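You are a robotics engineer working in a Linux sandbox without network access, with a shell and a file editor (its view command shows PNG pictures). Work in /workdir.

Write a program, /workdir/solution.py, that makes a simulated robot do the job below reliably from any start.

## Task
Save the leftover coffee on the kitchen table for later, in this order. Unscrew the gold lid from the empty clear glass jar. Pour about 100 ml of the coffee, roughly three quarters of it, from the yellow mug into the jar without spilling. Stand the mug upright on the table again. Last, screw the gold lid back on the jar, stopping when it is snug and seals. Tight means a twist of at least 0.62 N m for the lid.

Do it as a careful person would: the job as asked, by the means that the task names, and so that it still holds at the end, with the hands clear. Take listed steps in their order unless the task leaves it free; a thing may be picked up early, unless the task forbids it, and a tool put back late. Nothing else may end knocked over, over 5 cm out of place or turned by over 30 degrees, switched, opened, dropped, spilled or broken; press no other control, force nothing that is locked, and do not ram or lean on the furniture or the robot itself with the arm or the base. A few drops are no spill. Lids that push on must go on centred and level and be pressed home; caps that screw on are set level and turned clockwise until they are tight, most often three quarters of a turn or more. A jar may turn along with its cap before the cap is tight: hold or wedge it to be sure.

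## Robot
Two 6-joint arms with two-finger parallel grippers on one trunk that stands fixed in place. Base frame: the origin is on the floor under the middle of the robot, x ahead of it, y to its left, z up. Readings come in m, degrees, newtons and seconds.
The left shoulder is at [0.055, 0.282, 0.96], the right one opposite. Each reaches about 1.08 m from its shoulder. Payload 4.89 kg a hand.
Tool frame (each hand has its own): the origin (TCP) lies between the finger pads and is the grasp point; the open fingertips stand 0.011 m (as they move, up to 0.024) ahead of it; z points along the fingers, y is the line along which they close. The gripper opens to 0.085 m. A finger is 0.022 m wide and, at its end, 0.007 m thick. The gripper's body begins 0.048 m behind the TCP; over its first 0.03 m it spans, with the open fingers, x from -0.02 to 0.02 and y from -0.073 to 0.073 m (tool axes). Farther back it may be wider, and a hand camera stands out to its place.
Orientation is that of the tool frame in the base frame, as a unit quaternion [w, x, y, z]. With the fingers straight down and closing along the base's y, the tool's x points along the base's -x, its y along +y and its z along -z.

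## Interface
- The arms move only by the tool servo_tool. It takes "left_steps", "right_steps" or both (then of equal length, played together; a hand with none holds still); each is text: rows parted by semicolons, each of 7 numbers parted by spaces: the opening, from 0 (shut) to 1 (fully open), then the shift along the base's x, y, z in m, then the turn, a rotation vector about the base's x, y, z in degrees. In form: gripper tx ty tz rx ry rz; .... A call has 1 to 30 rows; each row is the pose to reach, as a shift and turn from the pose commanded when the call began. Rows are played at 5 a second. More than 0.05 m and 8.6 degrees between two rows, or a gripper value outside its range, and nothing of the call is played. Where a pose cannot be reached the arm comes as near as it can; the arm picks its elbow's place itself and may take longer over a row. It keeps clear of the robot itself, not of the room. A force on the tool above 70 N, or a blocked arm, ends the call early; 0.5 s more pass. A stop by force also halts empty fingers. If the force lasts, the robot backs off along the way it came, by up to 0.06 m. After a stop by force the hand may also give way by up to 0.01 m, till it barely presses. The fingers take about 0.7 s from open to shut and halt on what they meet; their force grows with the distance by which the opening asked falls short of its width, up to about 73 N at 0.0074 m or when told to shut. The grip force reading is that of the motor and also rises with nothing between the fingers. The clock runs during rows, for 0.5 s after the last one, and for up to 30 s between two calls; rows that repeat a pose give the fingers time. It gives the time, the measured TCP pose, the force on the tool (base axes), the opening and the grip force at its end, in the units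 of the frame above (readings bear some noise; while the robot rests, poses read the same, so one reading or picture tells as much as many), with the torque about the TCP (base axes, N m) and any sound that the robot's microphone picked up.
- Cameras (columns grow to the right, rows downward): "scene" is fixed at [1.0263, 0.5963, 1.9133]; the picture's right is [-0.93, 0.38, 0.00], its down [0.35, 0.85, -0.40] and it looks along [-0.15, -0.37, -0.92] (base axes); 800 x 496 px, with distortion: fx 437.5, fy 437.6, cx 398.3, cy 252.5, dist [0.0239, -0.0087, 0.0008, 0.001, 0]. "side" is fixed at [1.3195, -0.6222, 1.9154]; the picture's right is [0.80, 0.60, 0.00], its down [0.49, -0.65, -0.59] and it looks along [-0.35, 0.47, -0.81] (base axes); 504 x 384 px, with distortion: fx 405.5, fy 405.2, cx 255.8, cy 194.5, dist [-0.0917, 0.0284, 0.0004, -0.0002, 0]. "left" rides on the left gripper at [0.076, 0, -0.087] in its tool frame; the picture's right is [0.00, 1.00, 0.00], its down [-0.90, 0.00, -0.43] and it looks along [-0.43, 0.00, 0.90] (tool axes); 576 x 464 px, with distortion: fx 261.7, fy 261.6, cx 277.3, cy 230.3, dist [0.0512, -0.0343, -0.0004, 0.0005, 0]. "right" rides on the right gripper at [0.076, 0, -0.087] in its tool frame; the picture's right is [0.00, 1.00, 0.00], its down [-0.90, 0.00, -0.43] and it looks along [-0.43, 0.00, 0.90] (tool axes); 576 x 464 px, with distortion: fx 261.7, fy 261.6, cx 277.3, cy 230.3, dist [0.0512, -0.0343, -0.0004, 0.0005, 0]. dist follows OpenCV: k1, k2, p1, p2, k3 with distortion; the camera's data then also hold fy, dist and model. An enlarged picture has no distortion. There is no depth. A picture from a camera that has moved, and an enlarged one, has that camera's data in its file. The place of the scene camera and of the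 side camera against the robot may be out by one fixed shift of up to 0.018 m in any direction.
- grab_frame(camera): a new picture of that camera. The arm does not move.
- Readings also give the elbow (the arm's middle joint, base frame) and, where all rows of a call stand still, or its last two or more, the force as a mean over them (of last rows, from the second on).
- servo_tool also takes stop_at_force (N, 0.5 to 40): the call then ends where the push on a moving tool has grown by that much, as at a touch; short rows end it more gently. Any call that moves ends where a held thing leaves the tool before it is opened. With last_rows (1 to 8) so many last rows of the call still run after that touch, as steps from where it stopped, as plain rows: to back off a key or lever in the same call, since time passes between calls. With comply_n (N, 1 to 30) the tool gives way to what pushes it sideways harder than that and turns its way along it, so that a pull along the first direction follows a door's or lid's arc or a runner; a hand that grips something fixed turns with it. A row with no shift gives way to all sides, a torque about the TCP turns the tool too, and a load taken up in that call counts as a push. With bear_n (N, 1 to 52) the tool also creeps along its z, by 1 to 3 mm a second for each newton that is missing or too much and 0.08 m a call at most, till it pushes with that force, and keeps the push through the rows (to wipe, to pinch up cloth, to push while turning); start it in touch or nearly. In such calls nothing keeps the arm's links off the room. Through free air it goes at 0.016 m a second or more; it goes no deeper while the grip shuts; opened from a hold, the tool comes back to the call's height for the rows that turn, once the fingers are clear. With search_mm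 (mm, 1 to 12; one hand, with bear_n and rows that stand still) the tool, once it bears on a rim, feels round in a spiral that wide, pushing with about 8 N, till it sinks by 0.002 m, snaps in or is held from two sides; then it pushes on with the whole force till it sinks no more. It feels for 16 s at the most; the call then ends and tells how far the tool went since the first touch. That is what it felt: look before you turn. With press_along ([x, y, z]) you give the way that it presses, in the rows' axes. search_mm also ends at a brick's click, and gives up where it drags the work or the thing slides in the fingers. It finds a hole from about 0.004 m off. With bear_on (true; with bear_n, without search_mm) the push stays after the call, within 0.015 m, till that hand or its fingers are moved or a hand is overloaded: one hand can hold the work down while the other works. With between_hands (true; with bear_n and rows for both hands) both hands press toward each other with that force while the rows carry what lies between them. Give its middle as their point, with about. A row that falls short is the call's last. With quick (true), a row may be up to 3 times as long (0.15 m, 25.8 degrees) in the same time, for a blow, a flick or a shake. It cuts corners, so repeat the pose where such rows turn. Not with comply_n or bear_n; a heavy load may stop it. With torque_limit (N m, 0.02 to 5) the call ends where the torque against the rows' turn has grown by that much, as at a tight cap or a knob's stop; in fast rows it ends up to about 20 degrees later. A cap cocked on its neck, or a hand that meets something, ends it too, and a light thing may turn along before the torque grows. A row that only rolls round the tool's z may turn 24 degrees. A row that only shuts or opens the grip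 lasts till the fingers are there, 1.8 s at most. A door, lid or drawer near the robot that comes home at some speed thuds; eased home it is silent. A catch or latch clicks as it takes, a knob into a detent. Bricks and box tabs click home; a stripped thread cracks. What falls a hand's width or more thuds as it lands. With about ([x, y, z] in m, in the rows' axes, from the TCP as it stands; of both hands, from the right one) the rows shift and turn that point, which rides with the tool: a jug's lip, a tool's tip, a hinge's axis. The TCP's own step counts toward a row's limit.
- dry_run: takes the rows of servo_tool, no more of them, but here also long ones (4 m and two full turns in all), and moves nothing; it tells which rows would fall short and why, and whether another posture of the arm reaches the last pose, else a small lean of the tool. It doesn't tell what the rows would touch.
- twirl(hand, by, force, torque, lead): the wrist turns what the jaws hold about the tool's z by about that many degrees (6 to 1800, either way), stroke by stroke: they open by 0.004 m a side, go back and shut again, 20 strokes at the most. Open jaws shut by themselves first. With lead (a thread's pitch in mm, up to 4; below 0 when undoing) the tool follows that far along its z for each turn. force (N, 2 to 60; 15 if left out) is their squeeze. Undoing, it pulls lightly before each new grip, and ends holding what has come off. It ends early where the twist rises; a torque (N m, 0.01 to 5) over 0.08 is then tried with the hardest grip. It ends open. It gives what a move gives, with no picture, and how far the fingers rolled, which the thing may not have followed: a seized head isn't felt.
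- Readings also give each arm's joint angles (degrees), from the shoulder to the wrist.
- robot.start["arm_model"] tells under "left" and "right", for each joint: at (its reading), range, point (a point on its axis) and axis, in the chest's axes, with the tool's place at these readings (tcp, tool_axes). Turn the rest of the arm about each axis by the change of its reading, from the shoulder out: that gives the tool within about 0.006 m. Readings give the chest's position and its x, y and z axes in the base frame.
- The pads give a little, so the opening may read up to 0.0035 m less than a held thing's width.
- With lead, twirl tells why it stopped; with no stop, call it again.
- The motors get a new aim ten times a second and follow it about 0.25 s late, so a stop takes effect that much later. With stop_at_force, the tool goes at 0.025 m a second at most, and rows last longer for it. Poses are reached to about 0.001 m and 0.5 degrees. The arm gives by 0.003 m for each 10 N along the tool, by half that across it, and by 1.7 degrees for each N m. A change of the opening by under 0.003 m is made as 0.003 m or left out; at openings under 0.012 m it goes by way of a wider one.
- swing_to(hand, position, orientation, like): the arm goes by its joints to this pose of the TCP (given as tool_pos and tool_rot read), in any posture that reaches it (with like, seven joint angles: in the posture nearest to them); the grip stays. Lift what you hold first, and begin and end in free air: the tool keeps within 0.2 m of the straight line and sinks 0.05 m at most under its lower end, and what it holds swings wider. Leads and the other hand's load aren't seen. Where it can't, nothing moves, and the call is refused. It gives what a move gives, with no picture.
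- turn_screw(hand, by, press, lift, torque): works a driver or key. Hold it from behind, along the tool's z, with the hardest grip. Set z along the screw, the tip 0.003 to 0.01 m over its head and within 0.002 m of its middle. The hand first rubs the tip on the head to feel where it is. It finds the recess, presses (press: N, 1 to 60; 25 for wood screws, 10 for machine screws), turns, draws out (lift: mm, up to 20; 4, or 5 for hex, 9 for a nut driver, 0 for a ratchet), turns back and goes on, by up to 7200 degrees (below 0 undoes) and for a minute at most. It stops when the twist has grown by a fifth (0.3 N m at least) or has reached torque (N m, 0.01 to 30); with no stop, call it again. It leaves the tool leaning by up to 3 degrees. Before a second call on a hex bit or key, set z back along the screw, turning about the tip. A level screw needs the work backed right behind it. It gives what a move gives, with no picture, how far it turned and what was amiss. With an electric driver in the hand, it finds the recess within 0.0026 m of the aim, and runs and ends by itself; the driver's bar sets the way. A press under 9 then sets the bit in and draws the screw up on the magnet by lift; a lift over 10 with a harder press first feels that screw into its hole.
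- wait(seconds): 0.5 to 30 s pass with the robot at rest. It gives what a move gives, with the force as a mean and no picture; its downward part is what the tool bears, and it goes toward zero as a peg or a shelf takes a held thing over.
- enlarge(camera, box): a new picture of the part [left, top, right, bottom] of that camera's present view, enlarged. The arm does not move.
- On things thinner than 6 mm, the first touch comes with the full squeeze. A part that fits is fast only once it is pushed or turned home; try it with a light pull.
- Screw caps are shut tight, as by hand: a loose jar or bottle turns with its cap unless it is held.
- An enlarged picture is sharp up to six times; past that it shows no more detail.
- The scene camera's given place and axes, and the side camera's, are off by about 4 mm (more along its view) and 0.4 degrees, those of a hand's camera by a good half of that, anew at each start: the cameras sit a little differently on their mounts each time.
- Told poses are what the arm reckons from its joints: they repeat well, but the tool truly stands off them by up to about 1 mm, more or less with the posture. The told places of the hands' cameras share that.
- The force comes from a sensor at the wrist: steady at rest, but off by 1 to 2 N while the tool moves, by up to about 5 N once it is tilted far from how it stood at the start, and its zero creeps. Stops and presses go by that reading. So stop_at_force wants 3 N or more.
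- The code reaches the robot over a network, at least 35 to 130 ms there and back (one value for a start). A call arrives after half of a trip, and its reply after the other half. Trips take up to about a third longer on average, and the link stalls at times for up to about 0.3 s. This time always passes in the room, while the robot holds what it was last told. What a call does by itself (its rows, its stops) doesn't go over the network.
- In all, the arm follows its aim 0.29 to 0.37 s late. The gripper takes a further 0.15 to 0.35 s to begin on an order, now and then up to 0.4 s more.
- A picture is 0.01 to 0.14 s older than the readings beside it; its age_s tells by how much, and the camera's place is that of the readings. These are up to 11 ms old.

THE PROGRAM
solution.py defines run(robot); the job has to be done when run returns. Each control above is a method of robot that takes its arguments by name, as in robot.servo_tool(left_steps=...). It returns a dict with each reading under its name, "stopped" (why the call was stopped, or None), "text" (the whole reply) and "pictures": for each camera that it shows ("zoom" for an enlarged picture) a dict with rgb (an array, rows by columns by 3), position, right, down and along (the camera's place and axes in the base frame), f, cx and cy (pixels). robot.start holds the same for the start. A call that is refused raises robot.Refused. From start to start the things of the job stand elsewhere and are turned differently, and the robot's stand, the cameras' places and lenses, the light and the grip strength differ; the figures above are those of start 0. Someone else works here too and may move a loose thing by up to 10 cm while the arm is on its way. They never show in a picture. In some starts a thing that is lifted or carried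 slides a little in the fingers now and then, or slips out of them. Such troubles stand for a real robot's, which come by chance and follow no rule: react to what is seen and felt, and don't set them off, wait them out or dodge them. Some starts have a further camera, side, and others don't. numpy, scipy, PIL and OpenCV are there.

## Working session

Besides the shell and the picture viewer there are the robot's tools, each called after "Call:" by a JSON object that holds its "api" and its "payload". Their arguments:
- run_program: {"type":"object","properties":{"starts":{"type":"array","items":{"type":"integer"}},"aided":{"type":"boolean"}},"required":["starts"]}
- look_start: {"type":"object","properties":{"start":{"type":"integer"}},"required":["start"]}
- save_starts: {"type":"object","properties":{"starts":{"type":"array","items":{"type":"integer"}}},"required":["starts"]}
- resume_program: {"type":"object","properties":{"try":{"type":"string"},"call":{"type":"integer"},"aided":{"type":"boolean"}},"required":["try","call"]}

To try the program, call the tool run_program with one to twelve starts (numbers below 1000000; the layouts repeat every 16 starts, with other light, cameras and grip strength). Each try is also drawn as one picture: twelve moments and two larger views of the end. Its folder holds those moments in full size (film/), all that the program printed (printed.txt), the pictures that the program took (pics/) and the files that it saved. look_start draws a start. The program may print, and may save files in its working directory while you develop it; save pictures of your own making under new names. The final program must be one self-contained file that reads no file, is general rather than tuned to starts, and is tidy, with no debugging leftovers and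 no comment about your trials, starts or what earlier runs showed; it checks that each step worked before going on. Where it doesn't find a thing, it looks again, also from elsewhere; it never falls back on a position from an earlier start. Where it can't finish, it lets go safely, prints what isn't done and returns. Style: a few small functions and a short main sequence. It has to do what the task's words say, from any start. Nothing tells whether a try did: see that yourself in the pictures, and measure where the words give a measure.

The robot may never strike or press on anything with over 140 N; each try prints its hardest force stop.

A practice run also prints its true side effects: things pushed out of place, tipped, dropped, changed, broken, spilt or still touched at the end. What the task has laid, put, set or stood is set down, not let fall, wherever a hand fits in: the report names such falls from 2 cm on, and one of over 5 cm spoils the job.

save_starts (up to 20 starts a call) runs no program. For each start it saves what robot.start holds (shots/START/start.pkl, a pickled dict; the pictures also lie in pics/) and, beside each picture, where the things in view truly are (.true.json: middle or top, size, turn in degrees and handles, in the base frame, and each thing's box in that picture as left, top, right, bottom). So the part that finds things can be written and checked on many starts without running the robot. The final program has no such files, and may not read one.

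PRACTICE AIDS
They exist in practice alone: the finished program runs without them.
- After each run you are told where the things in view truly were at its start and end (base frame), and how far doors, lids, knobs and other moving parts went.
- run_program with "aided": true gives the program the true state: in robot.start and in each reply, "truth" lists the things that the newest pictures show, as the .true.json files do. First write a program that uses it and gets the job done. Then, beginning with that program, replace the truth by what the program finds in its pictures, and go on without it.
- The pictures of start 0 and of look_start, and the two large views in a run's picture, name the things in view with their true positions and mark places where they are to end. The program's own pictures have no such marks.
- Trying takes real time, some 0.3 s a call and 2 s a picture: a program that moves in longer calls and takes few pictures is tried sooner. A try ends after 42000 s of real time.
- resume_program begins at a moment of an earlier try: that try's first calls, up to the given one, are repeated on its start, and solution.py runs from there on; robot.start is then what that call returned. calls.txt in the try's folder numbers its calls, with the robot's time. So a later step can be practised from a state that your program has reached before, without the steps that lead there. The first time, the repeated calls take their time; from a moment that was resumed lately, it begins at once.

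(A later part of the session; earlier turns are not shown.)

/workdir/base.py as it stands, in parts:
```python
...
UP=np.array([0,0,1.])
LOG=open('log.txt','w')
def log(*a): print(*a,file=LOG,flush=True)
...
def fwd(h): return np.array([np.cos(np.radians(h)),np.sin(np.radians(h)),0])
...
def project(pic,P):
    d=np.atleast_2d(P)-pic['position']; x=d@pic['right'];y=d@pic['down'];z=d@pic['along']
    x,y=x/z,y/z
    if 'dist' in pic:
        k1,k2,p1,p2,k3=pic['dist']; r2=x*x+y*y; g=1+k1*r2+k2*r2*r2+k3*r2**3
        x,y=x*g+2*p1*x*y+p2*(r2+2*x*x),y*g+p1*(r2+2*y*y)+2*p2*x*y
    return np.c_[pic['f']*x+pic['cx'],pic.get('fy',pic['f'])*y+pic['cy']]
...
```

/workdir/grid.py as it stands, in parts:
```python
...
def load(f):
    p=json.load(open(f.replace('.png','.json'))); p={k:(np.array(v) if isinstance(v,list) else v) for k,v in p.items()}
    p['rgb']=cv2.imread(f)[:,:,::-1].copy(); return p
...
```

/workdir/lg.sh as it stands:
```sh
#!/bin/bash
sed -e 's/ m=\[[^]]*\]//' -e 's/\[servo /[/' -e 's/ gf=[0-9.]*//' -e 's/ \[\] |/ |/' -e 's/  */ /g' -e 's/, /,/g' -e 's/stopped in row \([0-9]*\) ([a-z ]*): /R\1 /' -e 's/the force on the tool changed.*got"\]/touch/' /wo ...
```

```bash
cd /workdir && ./lg.sh 009_start10 | cut -c1-260 | awk 'NR<=16 || NR>=34' | head -70; grep -l MOVED runs/009*/log.txt
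```

```text
[l t=1.9] p=[0.5198 0.4205 1.12 ] f=[-0.2 -0.3 0. ] o=0.0851 | jar[0.873,0.111,0.8] -2/0 mug[0.87,-0.008,0.8] 130/0
[r t=4.0] p=[ 0.7196 -0.1397 1.0898] f=[ 0.4 -1.3 -0.9] o=0.0851 | jar[0.873,0.111,0.8] -2/0 lid[0.873,0.111,0.845] -2/0 mug[0.87,-0.008,0.8] 130/0
[r t=6.0] p=[ 0.6605 -0.0001 1.1002] f=[ 0.6 -0.8 -0.2] o=0.0851 | jar[0.873,0.111,0.8] -2/0 lid[0.873,0.111,0.845] -2/0 mug[0.87,-0.008,0.8] 130/0
[r t=7.9] p=[0.7198 0.1298 1.0895] f=[ 0.5 -0.7 -0.2] o=0.0851 | jar[0.873,0.111,0.8] -2/0 lid[0.873,0.111,0.845] -2/0 mug[0.87,-0.008,0.8] 130/0
[r t=11.2] p=[ 0.5999 -0.2001 1.1008] f=[0. 0.5 0.2] o=0.0851 | jar[0.873,0.111,0.8] -2/0 mug[0.87,-0.008,0.8] 130/0
[swing l t=15.1] p=[0.7293 0.1875 0.9697] f=[-1.1 -2.8 2. ] o=0.0851 | jar[0.873,0.111,0.8] -2/0 lid[0.873,0.111,0.845] -2/0 mug[0.87,-0.008,0.8] 130/0
[l t=16.6] p=[0.7727 0.1637 0.8801] f=[-1. -2.1 2.3] o=0.0851 | jar[0.873,0.111,0.8] -2/0 lid[0.873,0.111,0.845] -2/0 mug[0.87,-0.008,0.8] 130/0
[l t=18.0] p=[0.8137 0.143 0.8247] f=[-1.2 -2.4 1.9] o=0.0851 | jar[0.873,0.111,0.8] -2/0 lid[0.873,0.111,0.845] -2/0 mug[0.87,-0.008,0.8] 130/0
[l t=19.8] p=[0.8696 0.1121 0.8097] f=[-1.6 -2.6 2.2] o=0.0851 | jar[0.873,0.111,0.8] -2/0 lid[0.873,0.111,0.845] -2/0 mug[0.87,-0.008,0.8] 130/0
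[l t=22.2] p=[0.8696 0.1122 0.8105] f=[-1.6 -2.4 2.1] o=0.0733 | jar[0.873,0.111,0.8] -2/0 lid[0.873,0.111,0.845] -2/0 mug[0.87,-0.008,0.8] 130/0
[l t=23.2] p=[0.8696 0.1125 0.8182] f=[-1.7 -2.5 -0.7] o=0.0733 | jar[0.874,0.111,0.808] -2/0 lid[0.874,0.111,0.853] -2/0 mug[0.87,-0.008,0.8] 130/0
[l t=25.5] p=[0.7646 0.091 0.8191] f=[-0.7 -2.5 0.1] o=0.0733 | jar[0.768,0.089,0.808] -2/0 lid[0.768,0.09,0.853] -2/0 mug[0.87,-0.008,0.8] 130/0
[l t=27.3] p=[0.7647 0.0913 0.811 ] f=[-1. -2.9 3.3] o=0.0733 ["R5 touch | jar[0.769,0.09,0.8] -2/0 lid[0.769,0.09,0.845] -2/0 mug[0.87,-0.008,0.8] 130/0
[r t=30.7] p=[0.7684 0.0898 0.9151] f=[-0.1 -0.2 -0.2] o=0.0851 | jar[0.769,0.09,0.8] -2/0 lid[0.769,0.09,0.845] -2/0 mug[0.87,-0.008,0.8] 130/0
[r t=34.1] p=[0.769 0.0901 0.8948] f=[ 0.3 -0.1 0.4] o=0.0851 | jar[0.769,0.09,0.8] -2/0 lid[0.769,0.09,0.845] -2/0 mug[0.87,-0.008,0.8] 130/0
[r t=35.5] p=[0.7691 0.09 0.8606] f=[ 0.4 -0.3 0.2] o=0.0851 | jar[0.769,0.09,0.8] -2/0 lid[0.769,0.09,0.845] -2/0 mug[0.87,-0.008,0.8] 130/0
[r t=72.1] p=[ 0.7601 -0.0793 0.7846] f=[-0.1 0. 0. ] o=0.0621 | jar[0.769,0.09,0.8] -2/0 lid[0.76,-0.08,0.77] 33/0 mug[0.87,-0.008,0.8] 130/0
[r t=74.0] p=[ 0.7601 -0.079 0.7733] f=[-0.4 0.7 1.3] o=0.0621 ["R7 touch | jar[0.768,0.09,0.8] -2/0 lid[0.76,-0.079,0.758] 33/0 mug[0.87,-0.008,0.8] 130/0
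[r t=75.6] p=[ 0.7604 -0.0804 0.7734] f=[ 0.2 -0.1 -0.2] o=0.0848 | jar[0.768,0.09,0.8] -2/0 lid[0.759,-0.076,0.759] 27/1 mug[0.87,-0.008,0.8] 130/0
[r t=77.3] p=[ 0.7596 -0.0798 0.9091] f=[ 0.1 -0.2 -0.8] o=0.0848 | jar[0.768,0.09,0.8] -2/0 lid[0.759,-0.076,0.759] 27/1 mug[0.87,-0.008,0.8] 130/0
[r t=79.5] p=[ 0.5725 -0.0476 0.9674] f=[ 0.7 0.4 -1.2] o=0.0848 | jar[0.768,0.09,0.8] -2/0 lid[0.759,-0.076,0.759] 27/1 mug[0.87,-0.008,0.8] 130/0
[l t=81.0] p=[0.7646 0.0914 0.8111] f=[-1.6 -2.5 2.2] o=0.0851 | jar[0.768,0.09,0.8] -2/1 lid[0.759,-0.076,0.759] 27/1 mug[0.87,-0.008,0.8] 130/0
[l t=82.3] p=[0.7027 0.1247 0.8256] f=[-1.3 -2.9 2.1] o=0.0851 | jar[0.768,0.09,0.8] -2/1 lid[0.759,-0.076,0.759] 27/1 mug[0.87,-0.008,0.8] 130/0
[l t=84.4] p=[0.6234 0.1662 1.0114] f=[-1.4 -2.3 1.9] o=0.0851 | jar[0.768,0.09,0.8] -2/1 lid[0.759,-0.076,0.759] 27/1 mug[0.87,-0.008,0.8] 130/0
[swing l t=88.2] p=[0.8118 0.0624 1.0042] f=[-0.6 -1.1 0.4] o=0.0851 | jar[0.768,0.09,0.8] -2/1 lid[0.759,-0.076,0.759] 27/1 mug[0.87,-0.008,0.8] 130/0
[l t=90.0] p=[0.8432 0.0226 0.88 ] f=[-0.4 -1.3 0.9] o=0.0851 | jar[0.768,0.09,0.8] -2/1 lid[0.759,-0.076,0.759] 27/1 mug[0.87,-0.008,0.8] 130/0
[l t=91.9] p=[ 0.87 -0.0078 0.8229] f=[-0.3 -1.1 0.7] o=0.0851 | jar[0.768,0.09,0.8] -2/1 lid[0.759,-0.076,0.759] 27/1 mug[0.87,-0.008,0.8] 130/0
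[l t=94.2] p=[ 0.8697 -0.0078 0.8229] f=[-1.1 -0.7 1.2] o=0.0733 | jar[0.768,0.09,0.8] -2/1 lid[0.759,-0.076,0.759] 27/1 mug[0.871,-0.009,0.8] 131/0
[l t=95.6] p=[ 0.8706 -0.0085 0.8434] f=[-0.1 -1.3 -3.3] o=0.0733 | jar[0.768,0.09,0.8] -2/1 lid[0.759,-0.076,0.759] 27/1 mug[0.871,-0.009,0.82] 131/0
[l t=97.7] p=[ 0.8703 -0.0075 0.9477] f=[-0.4 -1. -3.2] o=0.0733 | jar[0.768,0.09,0.8] -2/1 lid[0.759,-0.076,0.759] 27/1 mug[0.871,-0.008,0.925] 131/0
[l t=101.4] p=[0.7839 0.1843 0.9491] f=[-1.2 -1.3 -3.6] o=0.0733 | jar[0.768,0.09,0.8] -2/1 lid[0.759,-0.076,0.759] 27/1 mug[0.784,0.183,0.926] 81/0
[l t=105.0] p=[0.7805 0.1568 0.9128] f=[ 0.3 -0.1 -3.7] o=0.0733 | jar[0.768,0.09,0.8] -2/1 lid[0.759,-0.076,0.759] 27/1 mug[0.782,0.171,0.894] 81/40
[l t=108.4] p=[0.7768 0.1414 0.8966] f=[ 0.3 1.1 -2.5] o=0.0733 | jar[0.768,0.088,0.8] -2/0 lid[0.759,-0.076,0.759] 27/1 mug[0.779,0.159,0.881] 81/50
[wait l t=110.4] p=[0.7769 0.1416 0.8967] f=[ 0.1 0.8 -2.7] o=0.0733 | jar[0.768,0.088,0.8] -2/0 lid[0.759,-0.076,0.759] 27/1 mug[0.78,0.159,0.881] 81/50
[l t=113.9] p=[0.7766 0.1395 0.8966] f=[ 0.5 0.5 -2.6] o=0.0728 | jar[0.768,0.088,0.8] -2/1 lid[0.759,-0.076,0.759] 27/1 mug[0.78,0.159,0.884] 82/60
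[wait l t=116.0] p=[0.7767 0.1395 0.8966] f=[ 0.2 0.3 -2.6] o=0.0728 | jar[0.768,0.088,0.8] -2/1 lid[0.759,-0.076,0.759] 27/1 mug[0.78,0.159,0.884] 82/60
[l t=118.9] p=[0.7765 0.1365 0.8978] f=[0.9 1. 0.8] o=0.0728 | jar[0.768,0.089,0.8] -2/3 lid[0.759,-0.076,0.759] 27/1 mug[0.78,0.158,0.888] 82/67
[wait l t=121.0] p=[0.7764 0.1366 0.8978] f=[1.2 1.1 1.4] o=0.0728 | jar[0.768,0.089,0.8] -2/3 lid[0.759,-0.076,0.759] 27/1 mug[0.78,0.158,0.888] 82/67
[l t=123.5] p=[0.7755 0.133 0.8995] f=[-0.6 0.8 5.4] o=0.0728 | jar[0.768,0.09,0.801] -2/4 lid[0.759,-0.076,0.759] 27/1 mug[0.779,0.155,0.891] 83/73
[wait l t=125.6] p=[0.7755 0.133 0.8995] f=[-0.8 1. 5.2] o=0.0728 | jar[0.768,0.09,0.801] -2/4 lid[0.759,-0.076,0.759] 27/1 mug[0.779,0.155,0.891] 83/73
[l t=128.7] p=[0.7748 0.1328 0.8951] f=[ 0.4 0.7 -2.5] o=0.0701 | jar[0.764,0.07,0.802] 0/7 lid[0.759,-0.076,0.759] 27/1 mug[0.777,0.146,0.861] 80/28
[wait l t=130.8] p=[0.7748 0.1328 0.8951] f=[ 0.4 1.1 -2.5] o=0.0701 | jar[0.764,0.07,0.802] 0/7 lid[0.759,-0.076,0.759] 27/1 mug[0.777,0.146,0.861] 80/28
[l t=133.5] p=[0.7795 0.1521 0.9118] f=[ 0. 1.1 -2.9] o=0.0696 | jar[0.763,0.07,0.802] 1/7 lid[0.759,-0.076,0.759] 27/1 mug[0.778,0.147,0.876] 80/2
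[l t=138.3] p=[0.7842 0.184 0.9486] f=[-0.8 -1.7 -2.7] o=0.0691 | jar[0.764,0.075,0.8] 1/0 lid[0.759,-0.076,0.759] 27/1 mug[0.78,0.16,0.925] 80/39
[l t=142.1] p=[ 0.8702 -0.0081 0.9481] f=[-0.6 -1.4 -2.5] o=0.0691 | jar[0.764,0.075,0.8] 1/0 lid[0.759,-0.076,0.759] 27/1 mug[0.886,-0.027,0.924] 131/39
[l t=144.4] p=[ 0.8699 -0.0082 0.8347] f=[-0.3 -0.9 -2.2] o=0.0691 | jar[0.764,0.075,0.8] 1/0 lid[0.759,-0.076,0.759] 27/1 mug[0.886,-0.027,0.811] 129/39
[l t=146.6] p=[ 0.87 -0.008 0.822] f=[-0.9 -1.1 0. ] o=0.0691 ["R6 touch | jar[0.764,0.075,0.8] 1/0 lid[0.759,-0.076,0.759] 27/1 mug[0.886,-0.027,0.798] 130/40
[l t=148.3] p=[ 0.87 -0.0079 0.8218] f=[-0.5 -1. 0.8] o=0.0848 | jar[0.764,0.075,0.8] 1/0 lid[0.759,-0.076,0.759] 27/1 mug[0.886,-0.027,0.798] 130/40
[l t=150.4] p=[0.8112 0.0625 1.0039] f=[-0.3 -1.8 0.8] o=0.0848 | jar[0.764,0.075,0.8] 1/0 lid[0.759,-0.076,0.759] 27/1 mug[0.886,-0.027,0.798] 130/40
[swing l t=154.3] p=[0.6236 0.1671 0.9696] f=[-1.5 -2.4 2.5] o=0.0848 | jar[0.764,0.075,0.8] 1/0 lid[0.759,-0.076,0.759] 27/1 mug[0.886,-0.027,0.798] 130/40
[l t=155.8] p=[0.6691 0.1426 0.8806] f=[-1.4 -2.5 2.2] o=0.0848 | jar[0.764,0.075,0.8] 1/0 lid[0.759,-0.076,0.759] 27/1 mug[0.886,-0.027,0.798] 130/40
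[l t=157.2] p=[0.7039 0.1071 0.8245] f=[-1.5 -2.1 2.1] o=0.0848 | jar[0.764,0.075,0.8] 1/0 lid[0.759,-0.076,0.759] 27/1 mug[0.886,-0.027,0.798] 130/40
[l t=159.0] p=[0.7614 0.0754 0.8105] f=[-1.3 -2.1 2.2] o=0.0848 | jar[0.764,0.075,0.8] 1/0 lid[0.759,-0.076,0.759] 27/1 mug[0.886,-0.027,0.798] 130/40
[l t=160.7] p=[0.7614 0.0756 0.8106] f=[-1.5 -2.2 2.1] o=0.0736 | jar[0.764,0.075,0.8] 1/1 lid[0.755,-0.079,0.758] 17/0 mug[0.833,-0.038,0.781] 60/89
[r t=162.9] p=[ 0.7593 -0.0799 0.9103] f=[-0.3 -0.2 0.1] o=0.0848 | jar[0.764,0.075,0.8] 1/1 lid[0.754,-0.08,0.759] 18/0 mug[0.833,-0.039,0.782] 60/89
[r t=164.5] p=[ 0.7548 -0.0801 0.819 ] f=[ 0.4 -0.1 -0.1] o=0.0848 | jar[0.764,0.075,0.8] 1/1 lid[0.754,-0.08,0.759] 18/0 mug[0.833,-0.039,0.782] 60/89
[r t=166.3] p=[ 0.7543 -0.0802 0.7746] f=[ 0. -0.1 0. ] o=0.0848 | jar[0.764,0.075,0.8] 1/1 lid[0.754,-0.08,0.759] 18/0 mug[0.833,-0.039,0.782] 60/89
[r t=168.7] p=[ 0.754 -0.0801 0.7748] f=[-0.5 -0.1 0.4] o=0.0627 | jar[0.764,0.075,0.8] 1/1 lid[0.754,-0.08,0.758] 18/0 mug[0.833,-0.039,0.782] 60/89
[r t=170.4] p=[ 0.7538 -0.0801 0.9 ] f=[0. 0.2 0. ] o=0.0627 | jar[0.764,0.075,0.8] 1/1 lid[0.754,-0.08,0.883] 18/0 mug[0.836,-0.033,0.779] 61/89
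[r t=172.5] p=[0.8023 0.0866 0.9001] f=[ 0. -0.3 -0.9] o=0.0621 | jar[0.764,0.075,0.8] 1/1 lid[0.802,0.087,0.884] -8/0 mug[0.836,-0.033,0.779] 61/89
[r t=173.7] p=[0.7638 0.0751 0.8904] f=[ 0.8 -0.3 0. ] o=0.0621 | jar[0.764,0.075,0.8] 1/1 lid[0.764,0.075,0.874] -8/0 mug[0.836,-0.033,0.779] 61/89
[r t=176.0] p=[0.7637 0.0747 0.8648] f=[ 0.3 0.6 -3.2] o=0.0621 ["R8 touch | jar[0.764,0.075,0.801] 0/1 lid[0.764,0.075,0.849] -8/0 mug[0.836,-0.033,0.779] 61/89
[r t=179.7] p=[0.764 0.0754 0.8633] f=[-1.3 -0.9 5.4] o=0.0621 | jar[0.764,0.075,0.8] 0/0 lid[0.764,0.075,0.847] -98/0 mug[0.836,-0.033,0.779] 61/89
[r t=181.5] p=[0.764 0.0753 0.8635] f=[-0.3 -0.3 0.1] o=0.0736 | jar[0.764,0.075,0.8] 0/1 lid[0.764,0.075,0.848] -98/1 mug[0.836,-0.033,0.779] 61/89
[r t=183.2] p=[0.7634 0.0751 0.8612] f=[ 0.6 0.5 -0.1] o=0.0736 | jar[0.764,0.075,0.8] 0/1 lid[0.764,0.075,0.848] -98/1 mug[0.836,-0.033,0.779] 61/89
[r t=185.3] p=[0.7636 0.0749 0.8612] f=[0.2 0.1 0.3] o=0.0627 | jar[0.764,0.075,0.8] 0/1 lid[0.764,0.075,0.847] -98/1 mug[0.836,-0.033,0.779] 61/89
[r t=189.1] p=[0.7639 0.0754 0.8602] f=[-1. -0.9 3.8] o=0.0627 | jar[0.764,0.075,0.8] 0/0 lid[0.764,0.075,0.846] 172/0 mug[0.836,-0.033,0.779] 61/89
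[r t=190.8] p=[0.764 0.0753 0.8579] f=[-0.1 0. 0.2] o=0.0736 | jar[0.764,0.075,0.8] 0/1 lid[0.764,0.075,0.846] 172/1 mug[0.836,-0.033,0.779] 61/89
[r t=192.5] p=[0.7637 0.0752 0.8576] f=[ 0.1 -0.1 0. ] o=0.0736 | jar[0.764,0.075,0.8] 0/1 lid[0.764,0.075,0.846] 172/1 mug[0.836,-0.033,0.779] 61/89
[r t=194.8] p=[0.7638 0.075 0.8579] f=[ 0.3 -0.2 0.3] o=0.0616 | jar[0.764,0.075,0.8] 0/1 lid[0.764,0.075,0.846] 172/1 mug[0.836,-0.033,0.779] 61/89
```

View /workdir/runs/009_start10/film.png

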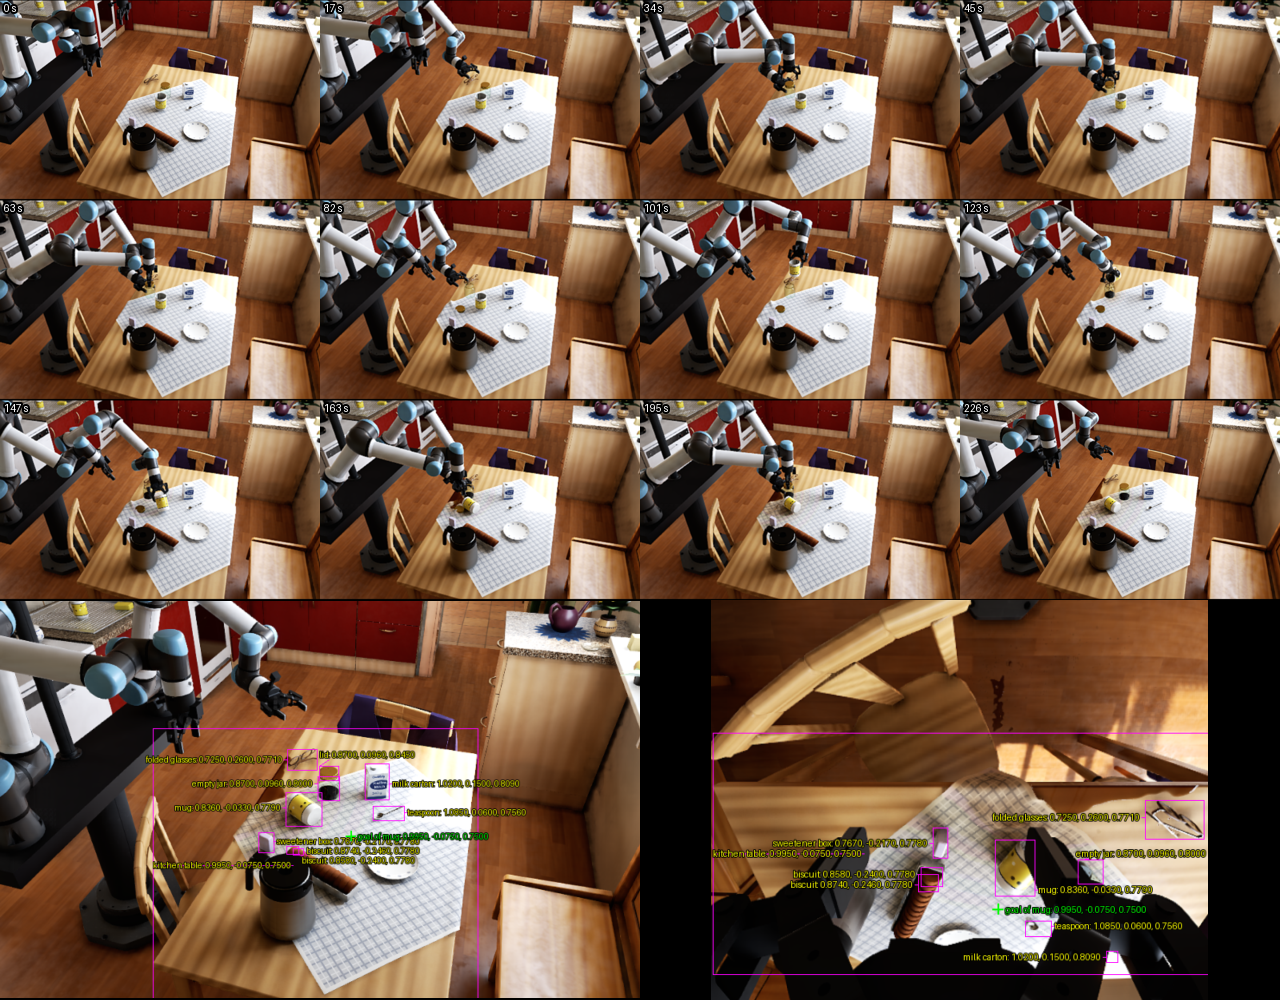

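```bash
cd /workdir && cat > sh.py <<'EOF'
import pickle,glob,cv2,numpy as np,sys
def ld(f):
    s=pickle.load(open(f,'rb')); s['pic']['rgb']=cv2.imdecode(s['pic']['rgb'],1); 
    for k in ('position','right','down','along'): s['pic'][k]=np.array(s['pic'][k])
    s['T']={t['name']:t for t in (s['truth'] or [])}; s['file']=f
    return s
def get(run,tag):
    return [ld(f) for f in sorted(glob.glob(f'/workdir/runs/{run}/shot*_{tag}.pkl'))]
def sheet(ims,out,cols=3,scale=1.0,gamma=1.0):
    ims=[cv2.resize(i,None,fx=scale,fy=scale,interpolation=cv2.INTER_AREA if scale<1 else cv2.INTER_CUBIC) for i in ims]
    ims=[np.dstack([i]*3) if i.ndim==2 else i for i in ims]
    h=max(i.shape[0] for i in ims); w=max(i.shape[1] for i in ims); rows=-(-len(ims)//cols)
    m=np.zeros((h*rows,w*cols,3),np.uint8)
    for k,i in enumerate(ims): m[k//cols*h:k//cols*h+i.shape[0],k%cols*w:k%cols*w+i.shape[1]]=i
    if gamma!=1: m=(255*(m/255.)**gamma).astype(np.uint8)
    cv2.imwrite(out,m[:,:,::-1])
if __name__=='__main__':
    run=sys.argv[1]; ims=[s['pic']['rgb'] for t in sys.argv[4:] for s in get(run,t)]
    sheet(ims,'/workdir/pics/a.png',int(sys.argv[2]),float(sys.argv[3]),0.8)
EOF
python3 sh.py 009_start10 3 0.8 'level*'; python3 -c "
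from sh import *
s=get('009_start10','level74')[0]
print(s['T']['mug'],s['T']['empty jar'],s['pic']['rgb'].shape)
s=get('009_start10','survey')[0]
print(s['T']['mug'],s['T']['empty jar'])
"
```

```text
{'name': 'mug', 'centre': [0.779, 0.155, 0.891], 'size': [0.105, 0.074, 0.098], 'yaw': 83.0, 'tilt': 73, 'foot_top_z': [0.826, 0.957]} {'name': 'empty jar', 'centre': [0.768, 0.09, 0.801], 'size': [0.074, 0.074, 0.098], 'yaw': -2.0, 'tilt': 4, 'foot_top_z': [0.749, 0.852]} (461, 576, 3)
{'name': 'mug', 'centre': [0.87, -0.008, 0.8], 'size': [0.105, 0.074, 0.098], 'yaw': 130.0, 'tilt': 0, 'foot_top_z': [0.751, 0.849]} {'name': 'empty jar', 'centre': [0.873, 0.111, 0.8], 'size': [0.074, 0.074, 0.098], 'yaw': -2.0, 'tilt': 0, 'foot_top_z': [0.751, 0.849]}
```

View /workdir/pics/a.png

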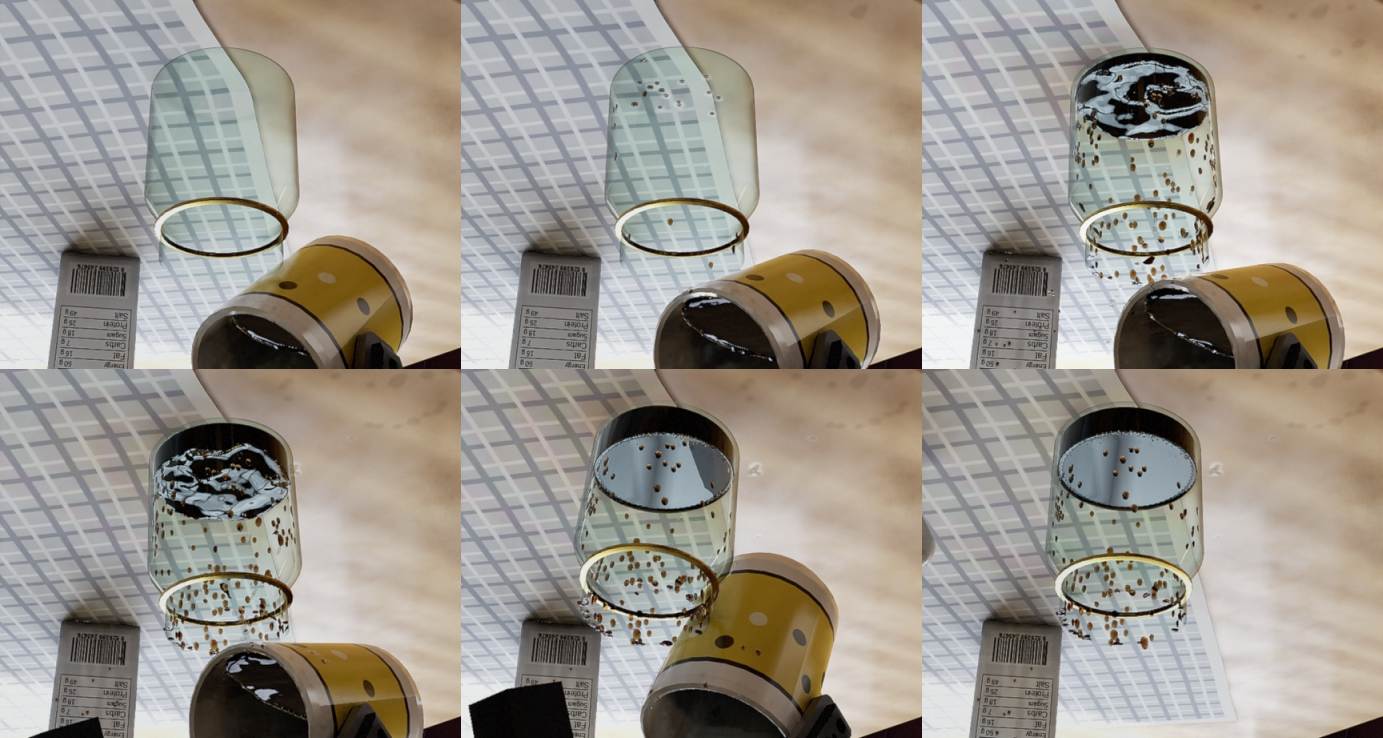

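```bash
cd /workdir && sed -i "s/^LOG=open('log.txt','w')/LOG=open('log.txt','a')/" base.py && cat > t1.py <<'EOF'
from sh import *
from base import project,UP,fwd
ims=[]
a=np.linspace(0,2*np.pi,60)
for tag in ('level50','level74','levelend'):
    s=get('009_start10',tag)[0]; p=s['pic']; k=2.2
    im=cv2.resize(p['rgb'],None,fx=k,fy=k,interpolation=cv2.INTER_CUBIC)
    j=np.array(s['T']['empty jar']['centre'])
    for z,r,c in ((0.751,0.037,(255,0,0)),(0.836,0.031,(0,255,0)),(0.849,0.03,(0,0,255))):
        u=project(p,np.c_[j[0]+r*np.cos(a),j[1]+r*np.sin(a),z+0*a])*k+(k-1)/2
        for q in u: cv2.circle(im,tuple(np.round(q).astype(int)),1,c,-1)
    ims.append(im[100:900,330:900][::-1,::-1])
sheet(ims,'pics/a.png',3,0.9,0.8)
EOF
python3 t1.py
```

```text
(no output)
```

View /workdir/pics/a.png

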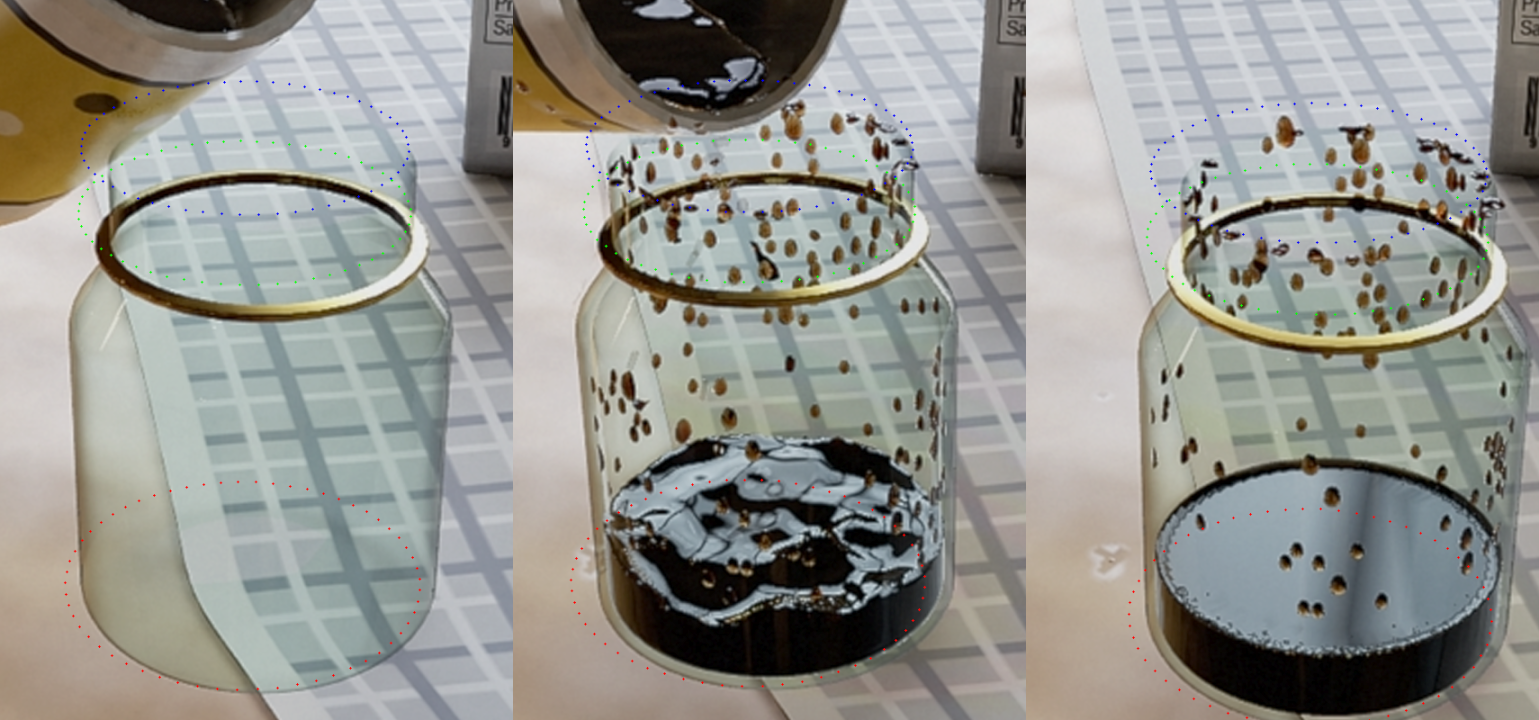

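```bash
cd /workdir && for r in 10 1 6 0 8; do echo == $r; grep -E '^\[(wait|servo) l' runs/009_start$r/log.txt | sed -e 's/ gf=[0-9.]*//' -e 's/lid\[[^]]*\] [-0-9/]*//' -e 's/  */ /g' | awk '/\/(40|4[0-9]|[5-8][0-9])$/ && /wait|\/40$/' | head -7; done
```

```text
== 10
[servo l t=105.0] p=[0.7805 0.1568 0.9128] f=[ 0.3 -0.1 -3.7] m=[-0.03 0.02 0. ] o=0.0733 [] | jar[0.768, 0.09, 0.8] -2/1 mug[0.782, 0.171, 0.894] 81/40
[wait l t=110.4] p=[0.7769 0.1416 0.8967] f=[ 0.1 0.8 -2.7] m=[-0.11 0.01 -0.01] o=0.0733 [] | jar[0.768, 0.088, 0.8] -2/0 mug[0.78, 0.159, 0.881] 81/50
[wait l t=116.0] p=[0.7767 0.1395 0.8966] f=[ 0.2 0.3 -2.6] m=[-0.12 0.03 -0.03] o=0.0728 [] | jar[0.768, 0.088, 0.8] -2/1 mug[0.78, 0.159, 0.884] 82/60
[wait l t=121.0] p=[0.7764 0.1366 0.8978] f=[1.2 1.1 1.4] m=[-0.17 0.08 0.01] o=0.0728 [] | jar[0.768, 0.089, 0.8] -2/3 mug[0.78, 0.158, 0.888] 82/67
[wait l t=125.6] p=[0.7755 0.133 0.8995] f=[-0.8 1. 5.2] m=[-0.21 0. -0.09] o=0.0728 [] | jar[0.768, 0.09, 0.801] -2/4 mug[0.779, 0.155, 0.891] 83/73
[servo l t=146.6] p=[ 0.87 -0.008 0.822] f=[-0.9 -1.1 0. ] m=[ 0.16 -0.03 0.08] o=0.0691 ["stopped in row 6 (left hand): the force on the tool changed by as much as was asked; the commanded pose now lies on the row's line, as far along as the tool got"] | jar[0.764, 0.075, 0.8] 1/0 mug[0.886, -0.027, 0.798] 130/40
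[servo l t=148.3] p=[ 0.87 -0.0079 0.8218] f=[-0.5 -1. 0.8] m=[ 0.17 -0.04 0.08] o=0.0848 [] | jar[0.764, 0.075, 0.8] 1/0 mug[0.886, -0.027, 0.798] 130/40
== 1
[servo l t=108.4] p=[0.7763 0.1643 0.9123] f=[ 0.6 -1.1 -3.9] m=[0.14 0.09 0.01] o=0.0733 [] | jar[0.764, 0.097, 0.8] 178/2 mug[0.779, 0.178, 0.894] 80/40
[wait l t=114.0] p=[0.7737 0.1487 0.8973] f=[ 2.1 0. -3.7] m=[-0.03 0.3 0.07] o=0.0733 [] | jar[0.764, 0.097, 0.8] 178/2 mug[0.777, 0.166, 0.882] 80/50
[wait l t=119.6] p=[0.7725 0.1466 0.8964] f=[ 2. 1.7 -2. ] m=[-0.24 0.27 0.07] o=0.0733 [] | jar[0.764, 0.096, 0.8] 177/2 mug[0.776, 0.166, 0.884] 80/60
[wait l t=124.7] p=[0.7716 0.1436 0.897 ] f=[ 2.2 1.7 -0.1] m=[-0.16 0.23 0.08] o=0.0733 [] | jar[0.764, 0.095, 0.8] 177/2 mug[0.776, 0.164, 0.887] 80/66
[wait l t=129.4] p=[0.7717 0.1402 0.8983] f=[2.6 1.6 0.3] m=[-0.07 0.29 0.18] o=0.0733 [] | jar[0.764, 0.096, 0.8] 177/2 mug[0.776, 0.162, 0.891] 80/72
[wait l t=133.4] p=[0.7716 0.1385 0.8989] f=[3.1 1.5 2.3] m=[-0.18 0.25 0.22] o=0.0733 [] | jar[0.764, 0.095, 0.8] 177/2 mug[0.776, 0.161, 0.893] 81/76
== 6
[wait l t=110.7] p=[0.777 0.1482 0.8965] f=[-0.7 0.5 -4.1] m=[-0.09 -0.09 -0.05] o=0.0732 [] | jar[0.768, 0.096, 0.799] -180/0 mug[0.78, 0.165, 0.881] 80/50
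[wait l t=116.2] p=[0.7768 0.1451 0.8962] f=[-0.8 0.8 -3.8] m=[-0.15 -0.08 -0.08] o=0.0732 [] | jar[0.768, 0.096, 0.799] -180/0 mug[0.78, 0.165, 0.883] 80/59
[wait l t=121.2] p=[0.7763 0.1426 0.8972] f=[-1.3 1. -1.6] m=[-0.04 -0.11 -0.15] o=0.0732 [] | jar[0.768, 0.096, 0.799] -180/0 mug[0.78, 0.164, 0.887] 80/68
[wait l t=125.7] p=[0.7753 0.1399 0.8982] f=[-1.3 0. 0.3] m=[-0.09 -0.07 -0.14] o=0.0732 [] | jar[0.768, 0.096, 0.799] -180/0 mug[0.779, 0.162, 0.891] 81/73
[wait l t=129.6] p=[0.7753 0.1381 0.8992] f=[-1.3 -1.1 1.8] m=[-0.14 -0.12 -0.16] o=0.0732 [] | jar[0.768, 0.096, 0.799] -180/0 mug[0.779, 0.161, 0.893] 80/77
== 0
[servo l t=112.4] p=[0.7694 0.1719 0.9132] f=[-0.2 -0.7 -3.4] m=[ 0.04 -0.02 0.02] o=0.0732 [] | jar[0.757, 0.105, 0.8] 86/2 mug[0.772, 0.186, 0.895] 80/40
[wait l t=118.3] p=[0.7654 0.1574 0.8964] f=[ 0.3 0. -1.7] m=[-0.04 0.01 0.04] o=0.0732 [] | jar[0.757, 0.105, 0.8] 86/2 mug[0.768, 0.175, 0.881] 80/50
[wait l t=124.1] p=[0.7661 0.1537 0.8967] f=[ 0.8 -0.5 0.5] m=[-0.02 0.03 0.05] o=0.0732 [] | jar[0.757, 0.105, 0.8] 86/2 mug[0.77, 0.173, 0.885] 80/59
[wait l t=129.6] p=[0.7651 0.1513 0.898 ] f=[ 1.2 -0.7 2.5] m=[-0.1 0. 0.06] o=0.0732 [] | jar[0.758, 0.106, 0.8] 86/2 mug[0.769, 0.173, 0.889] 80/68
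[wait l t=134.5] p=[0.7651 0.1484 0.8986] f=[ 1. -1.1 5.3] m=[-0.02 0.07 0.1 ] o=0.0732 [] | jar[0.758, 0.106, 0.8] 86/2 mug[0.769, 0.17, 0.891] 79/72
[wait l t=139.0] p=[0.7644 0.147 0.8993] f=[ 0.5 -1.2 6.1] m=[-0.02 -0.08 0.01] o=0.0732 [] | jar[0.758, 0.107, 0.8] 86/3 mug[0.769, 0.17, 0.893] 80/76
== 8
[servo l t=100.2] p=[0.7545 0.1213 0.9127] f=[ 0.6 0.2 -3.1] m=[-0.06 0.06 0.01] o=0.0733 [] | jar[0.742, 0.054, 0.8] -6/2 mug[0.757, 0.137, 0.895] 81/40
[wait l t=105.7] p=[0.7508 0.1064 0.8963] f=[ 0.5 -0.2 -3.3] m=[-0.02 0.07 0.01] o=0.0733 [] | jar[0.742, 0.054, 0.8] -6/2 mug[0.754, 0.125, 0.882] 81/50
[wait l t=111.1] p=[0.7509 0.1029 0.8959] f=[ 0.7 -0.7 -3.4] m=[0.05 0.09 0.01] o=0.0733 [] | jar[0.742, 0.054, 0.8] -6/2 mug[0.755, 0.124, 0.884] 81/60
[wait l t=116.2] p=[0.75 0.1004 0.8976] f=[ 1.1 -0.3 -3. ] m=[0. 0.14 0.04] o=0.0733 [] | jar[0.742, 0.054, 0.8] -6/2 mug[0.754, 0.122, 0.889] 82/67
[wait l t=120.6] p=[0.75 0.0982 0.898 ] f=[ 1. -0.5 -2.9] m=[0.04 0.12 0.03] o=0.0733 [] | jar[0.742, 0.054, 0.8] -6/2 mug[0.754, 0.121, 0.892] 82/74
[wait l t=124.5] p=[0.7489 0.0962 0.898 ] f=[ 1.1 -0.4 -2.3] m=[0.01 0.13 0.04] o=0.0733 [] | jar[0.742, 0.054, 0.8] -6/2 mug[0.753, 0.119, 0.893] 83/77
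```

```bash
cd /workdir && cat > t1.py <<'EOF'
from sh import *
from base import project,UP,fwd
ims=[]
a=np.linspace(0,2*np.pi,60)
for tag in ('survey','mug_far','mug_near','mug_held'):
    s=get('009_start10',tag)[0]; p=s['pic']; k=2.5 if tag=='survey' else 1.3
    im=cv2.resize(p['rgb'],None,fx=k,fy=k,interpolation=cv2.INTER_CUBIC)
    j=np.array(s['T']['mug']['centre'])
    for z,r,c in ((0.751,0.037,(255,0,0)),(0.849,0.037,(0,0,255))):
        u=project(p,np.c_[j[0]+r*np.cos(a),j[1]+r*np.sin(a),z+0*a])*k+(k-1)/2
        for q in u: cv2.circle(im,tuple(np.round(q).astype(int)),1,c,-1)
    c=u.mean(0).astype(int); im=cv2.copyMakeBorder(im,300,300,300,300,0)
    ims.append(im[c[1]+50:c[1]+550,c[0]+50:c[0]+550])
sheet(ims,'pics/a.png',2,1,0.8)
EOF
python3 t1.py
```

```text
(no output)
```

View /workdir/pics/a.png

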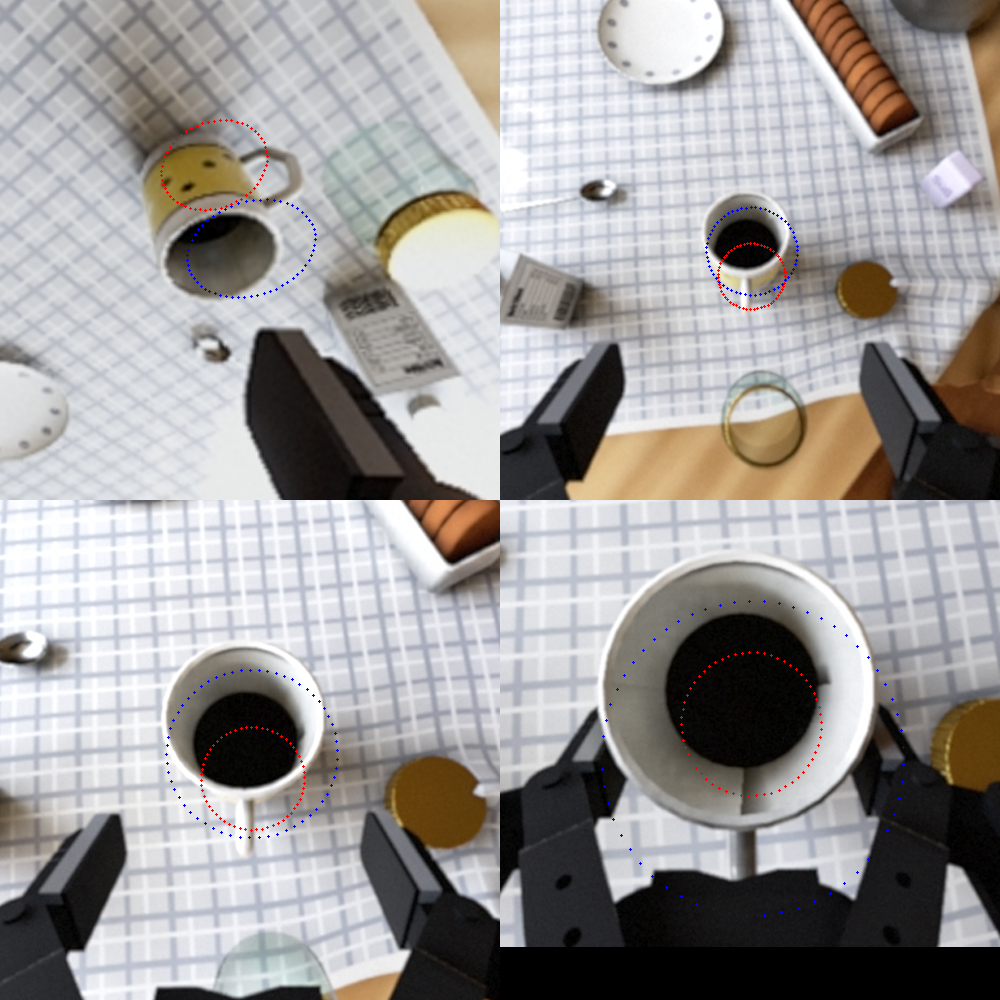

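```bash
cd /workdir && python3 -c "
from sh import *
ims=[s['pic']['rgb'][::-1,::-1] for r in ('009_start1','009_start6','009_start8') for t in ('level60','level68','level78','levelend') for s in get(r,t)]
sheet(ims,'pics/a.png',4,0.68,0.8)
"
```

```text
(no output)
```

View /workdir/pics/a.png

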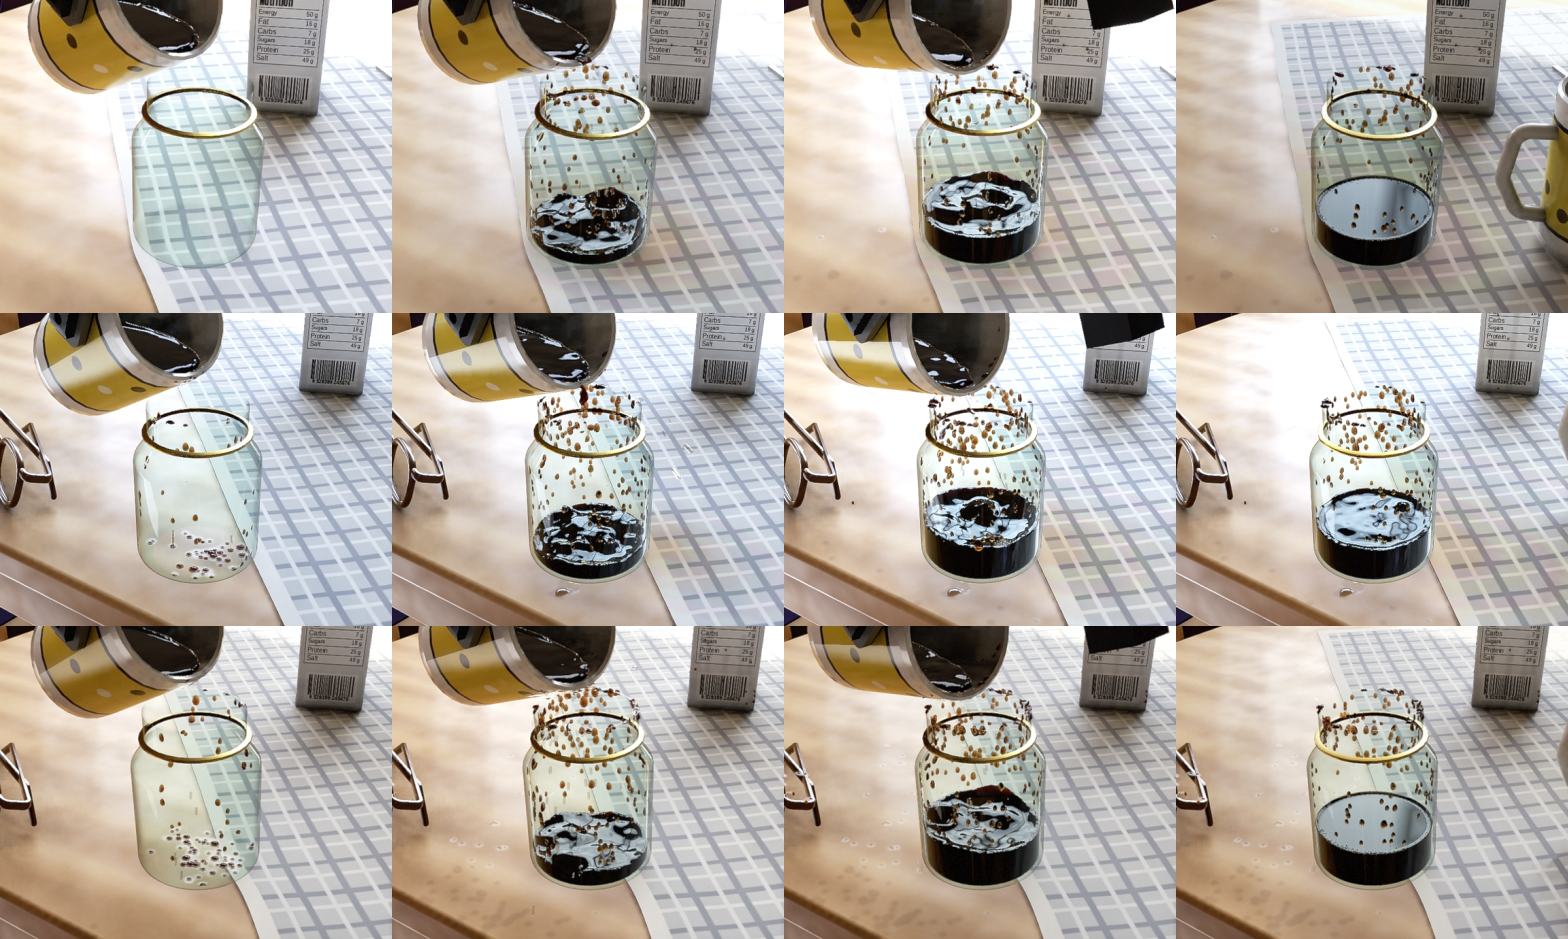

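```bash
cd /workdir && cat > v0.py <<'EOF'
from sh import *
from base import project,UP,fwd,Rot
from scipy.optimize import minimize
def sample(pic,P,img=None):
    u=project(pic,P.reshape(-1,3)).reshape(P.shape[:-1]+(2,)).astype(np.float32)
    return cv2.remap(pic['rgb'] if img is None else img,u[...,0],u[...,1],cv2.INTER_LINEAR)
def plan(pic,c,half,px):
    g=np.arange(-half,half+px/2,px); X,Y=np.meshgrid(g,g,indexing='ij')
    return sample(pic,np.dstack([c[0]-X,c[1]-Y,c[2]+0*X]))
def mugaxis(T):
    m=T['mug']; return np.array(m['centre'])-0.0155*fwd(m['yaw'])
EOF
cat > t1.py <<'EOF'
from v0 import *
ims=[]
for r in ('009_start10','009_start1','009_start6'):
  for tag in ('survey','mug_far','mug_near','mug_held'):
    s=get(r,tag)[0]; p=s['pic']
    c=mugaxis(s['T']); c[2]+=0.049
    im=plan(p,c,0.05,0.0003)
    for rr in (0.037,0.033): 
        for a in np.arange(0,6.28,0.1): cv2.circle(im,(int(167+rr/0.0003*np.cos(a)),int(167+rr/0.0003*np.sin(a))),1,(255,0,0),-1)
    ims.append(im)
sheet(ims,'pics/a.png',4,1,1)
EOF
python3 t1.py
```

```text
(no output)
```

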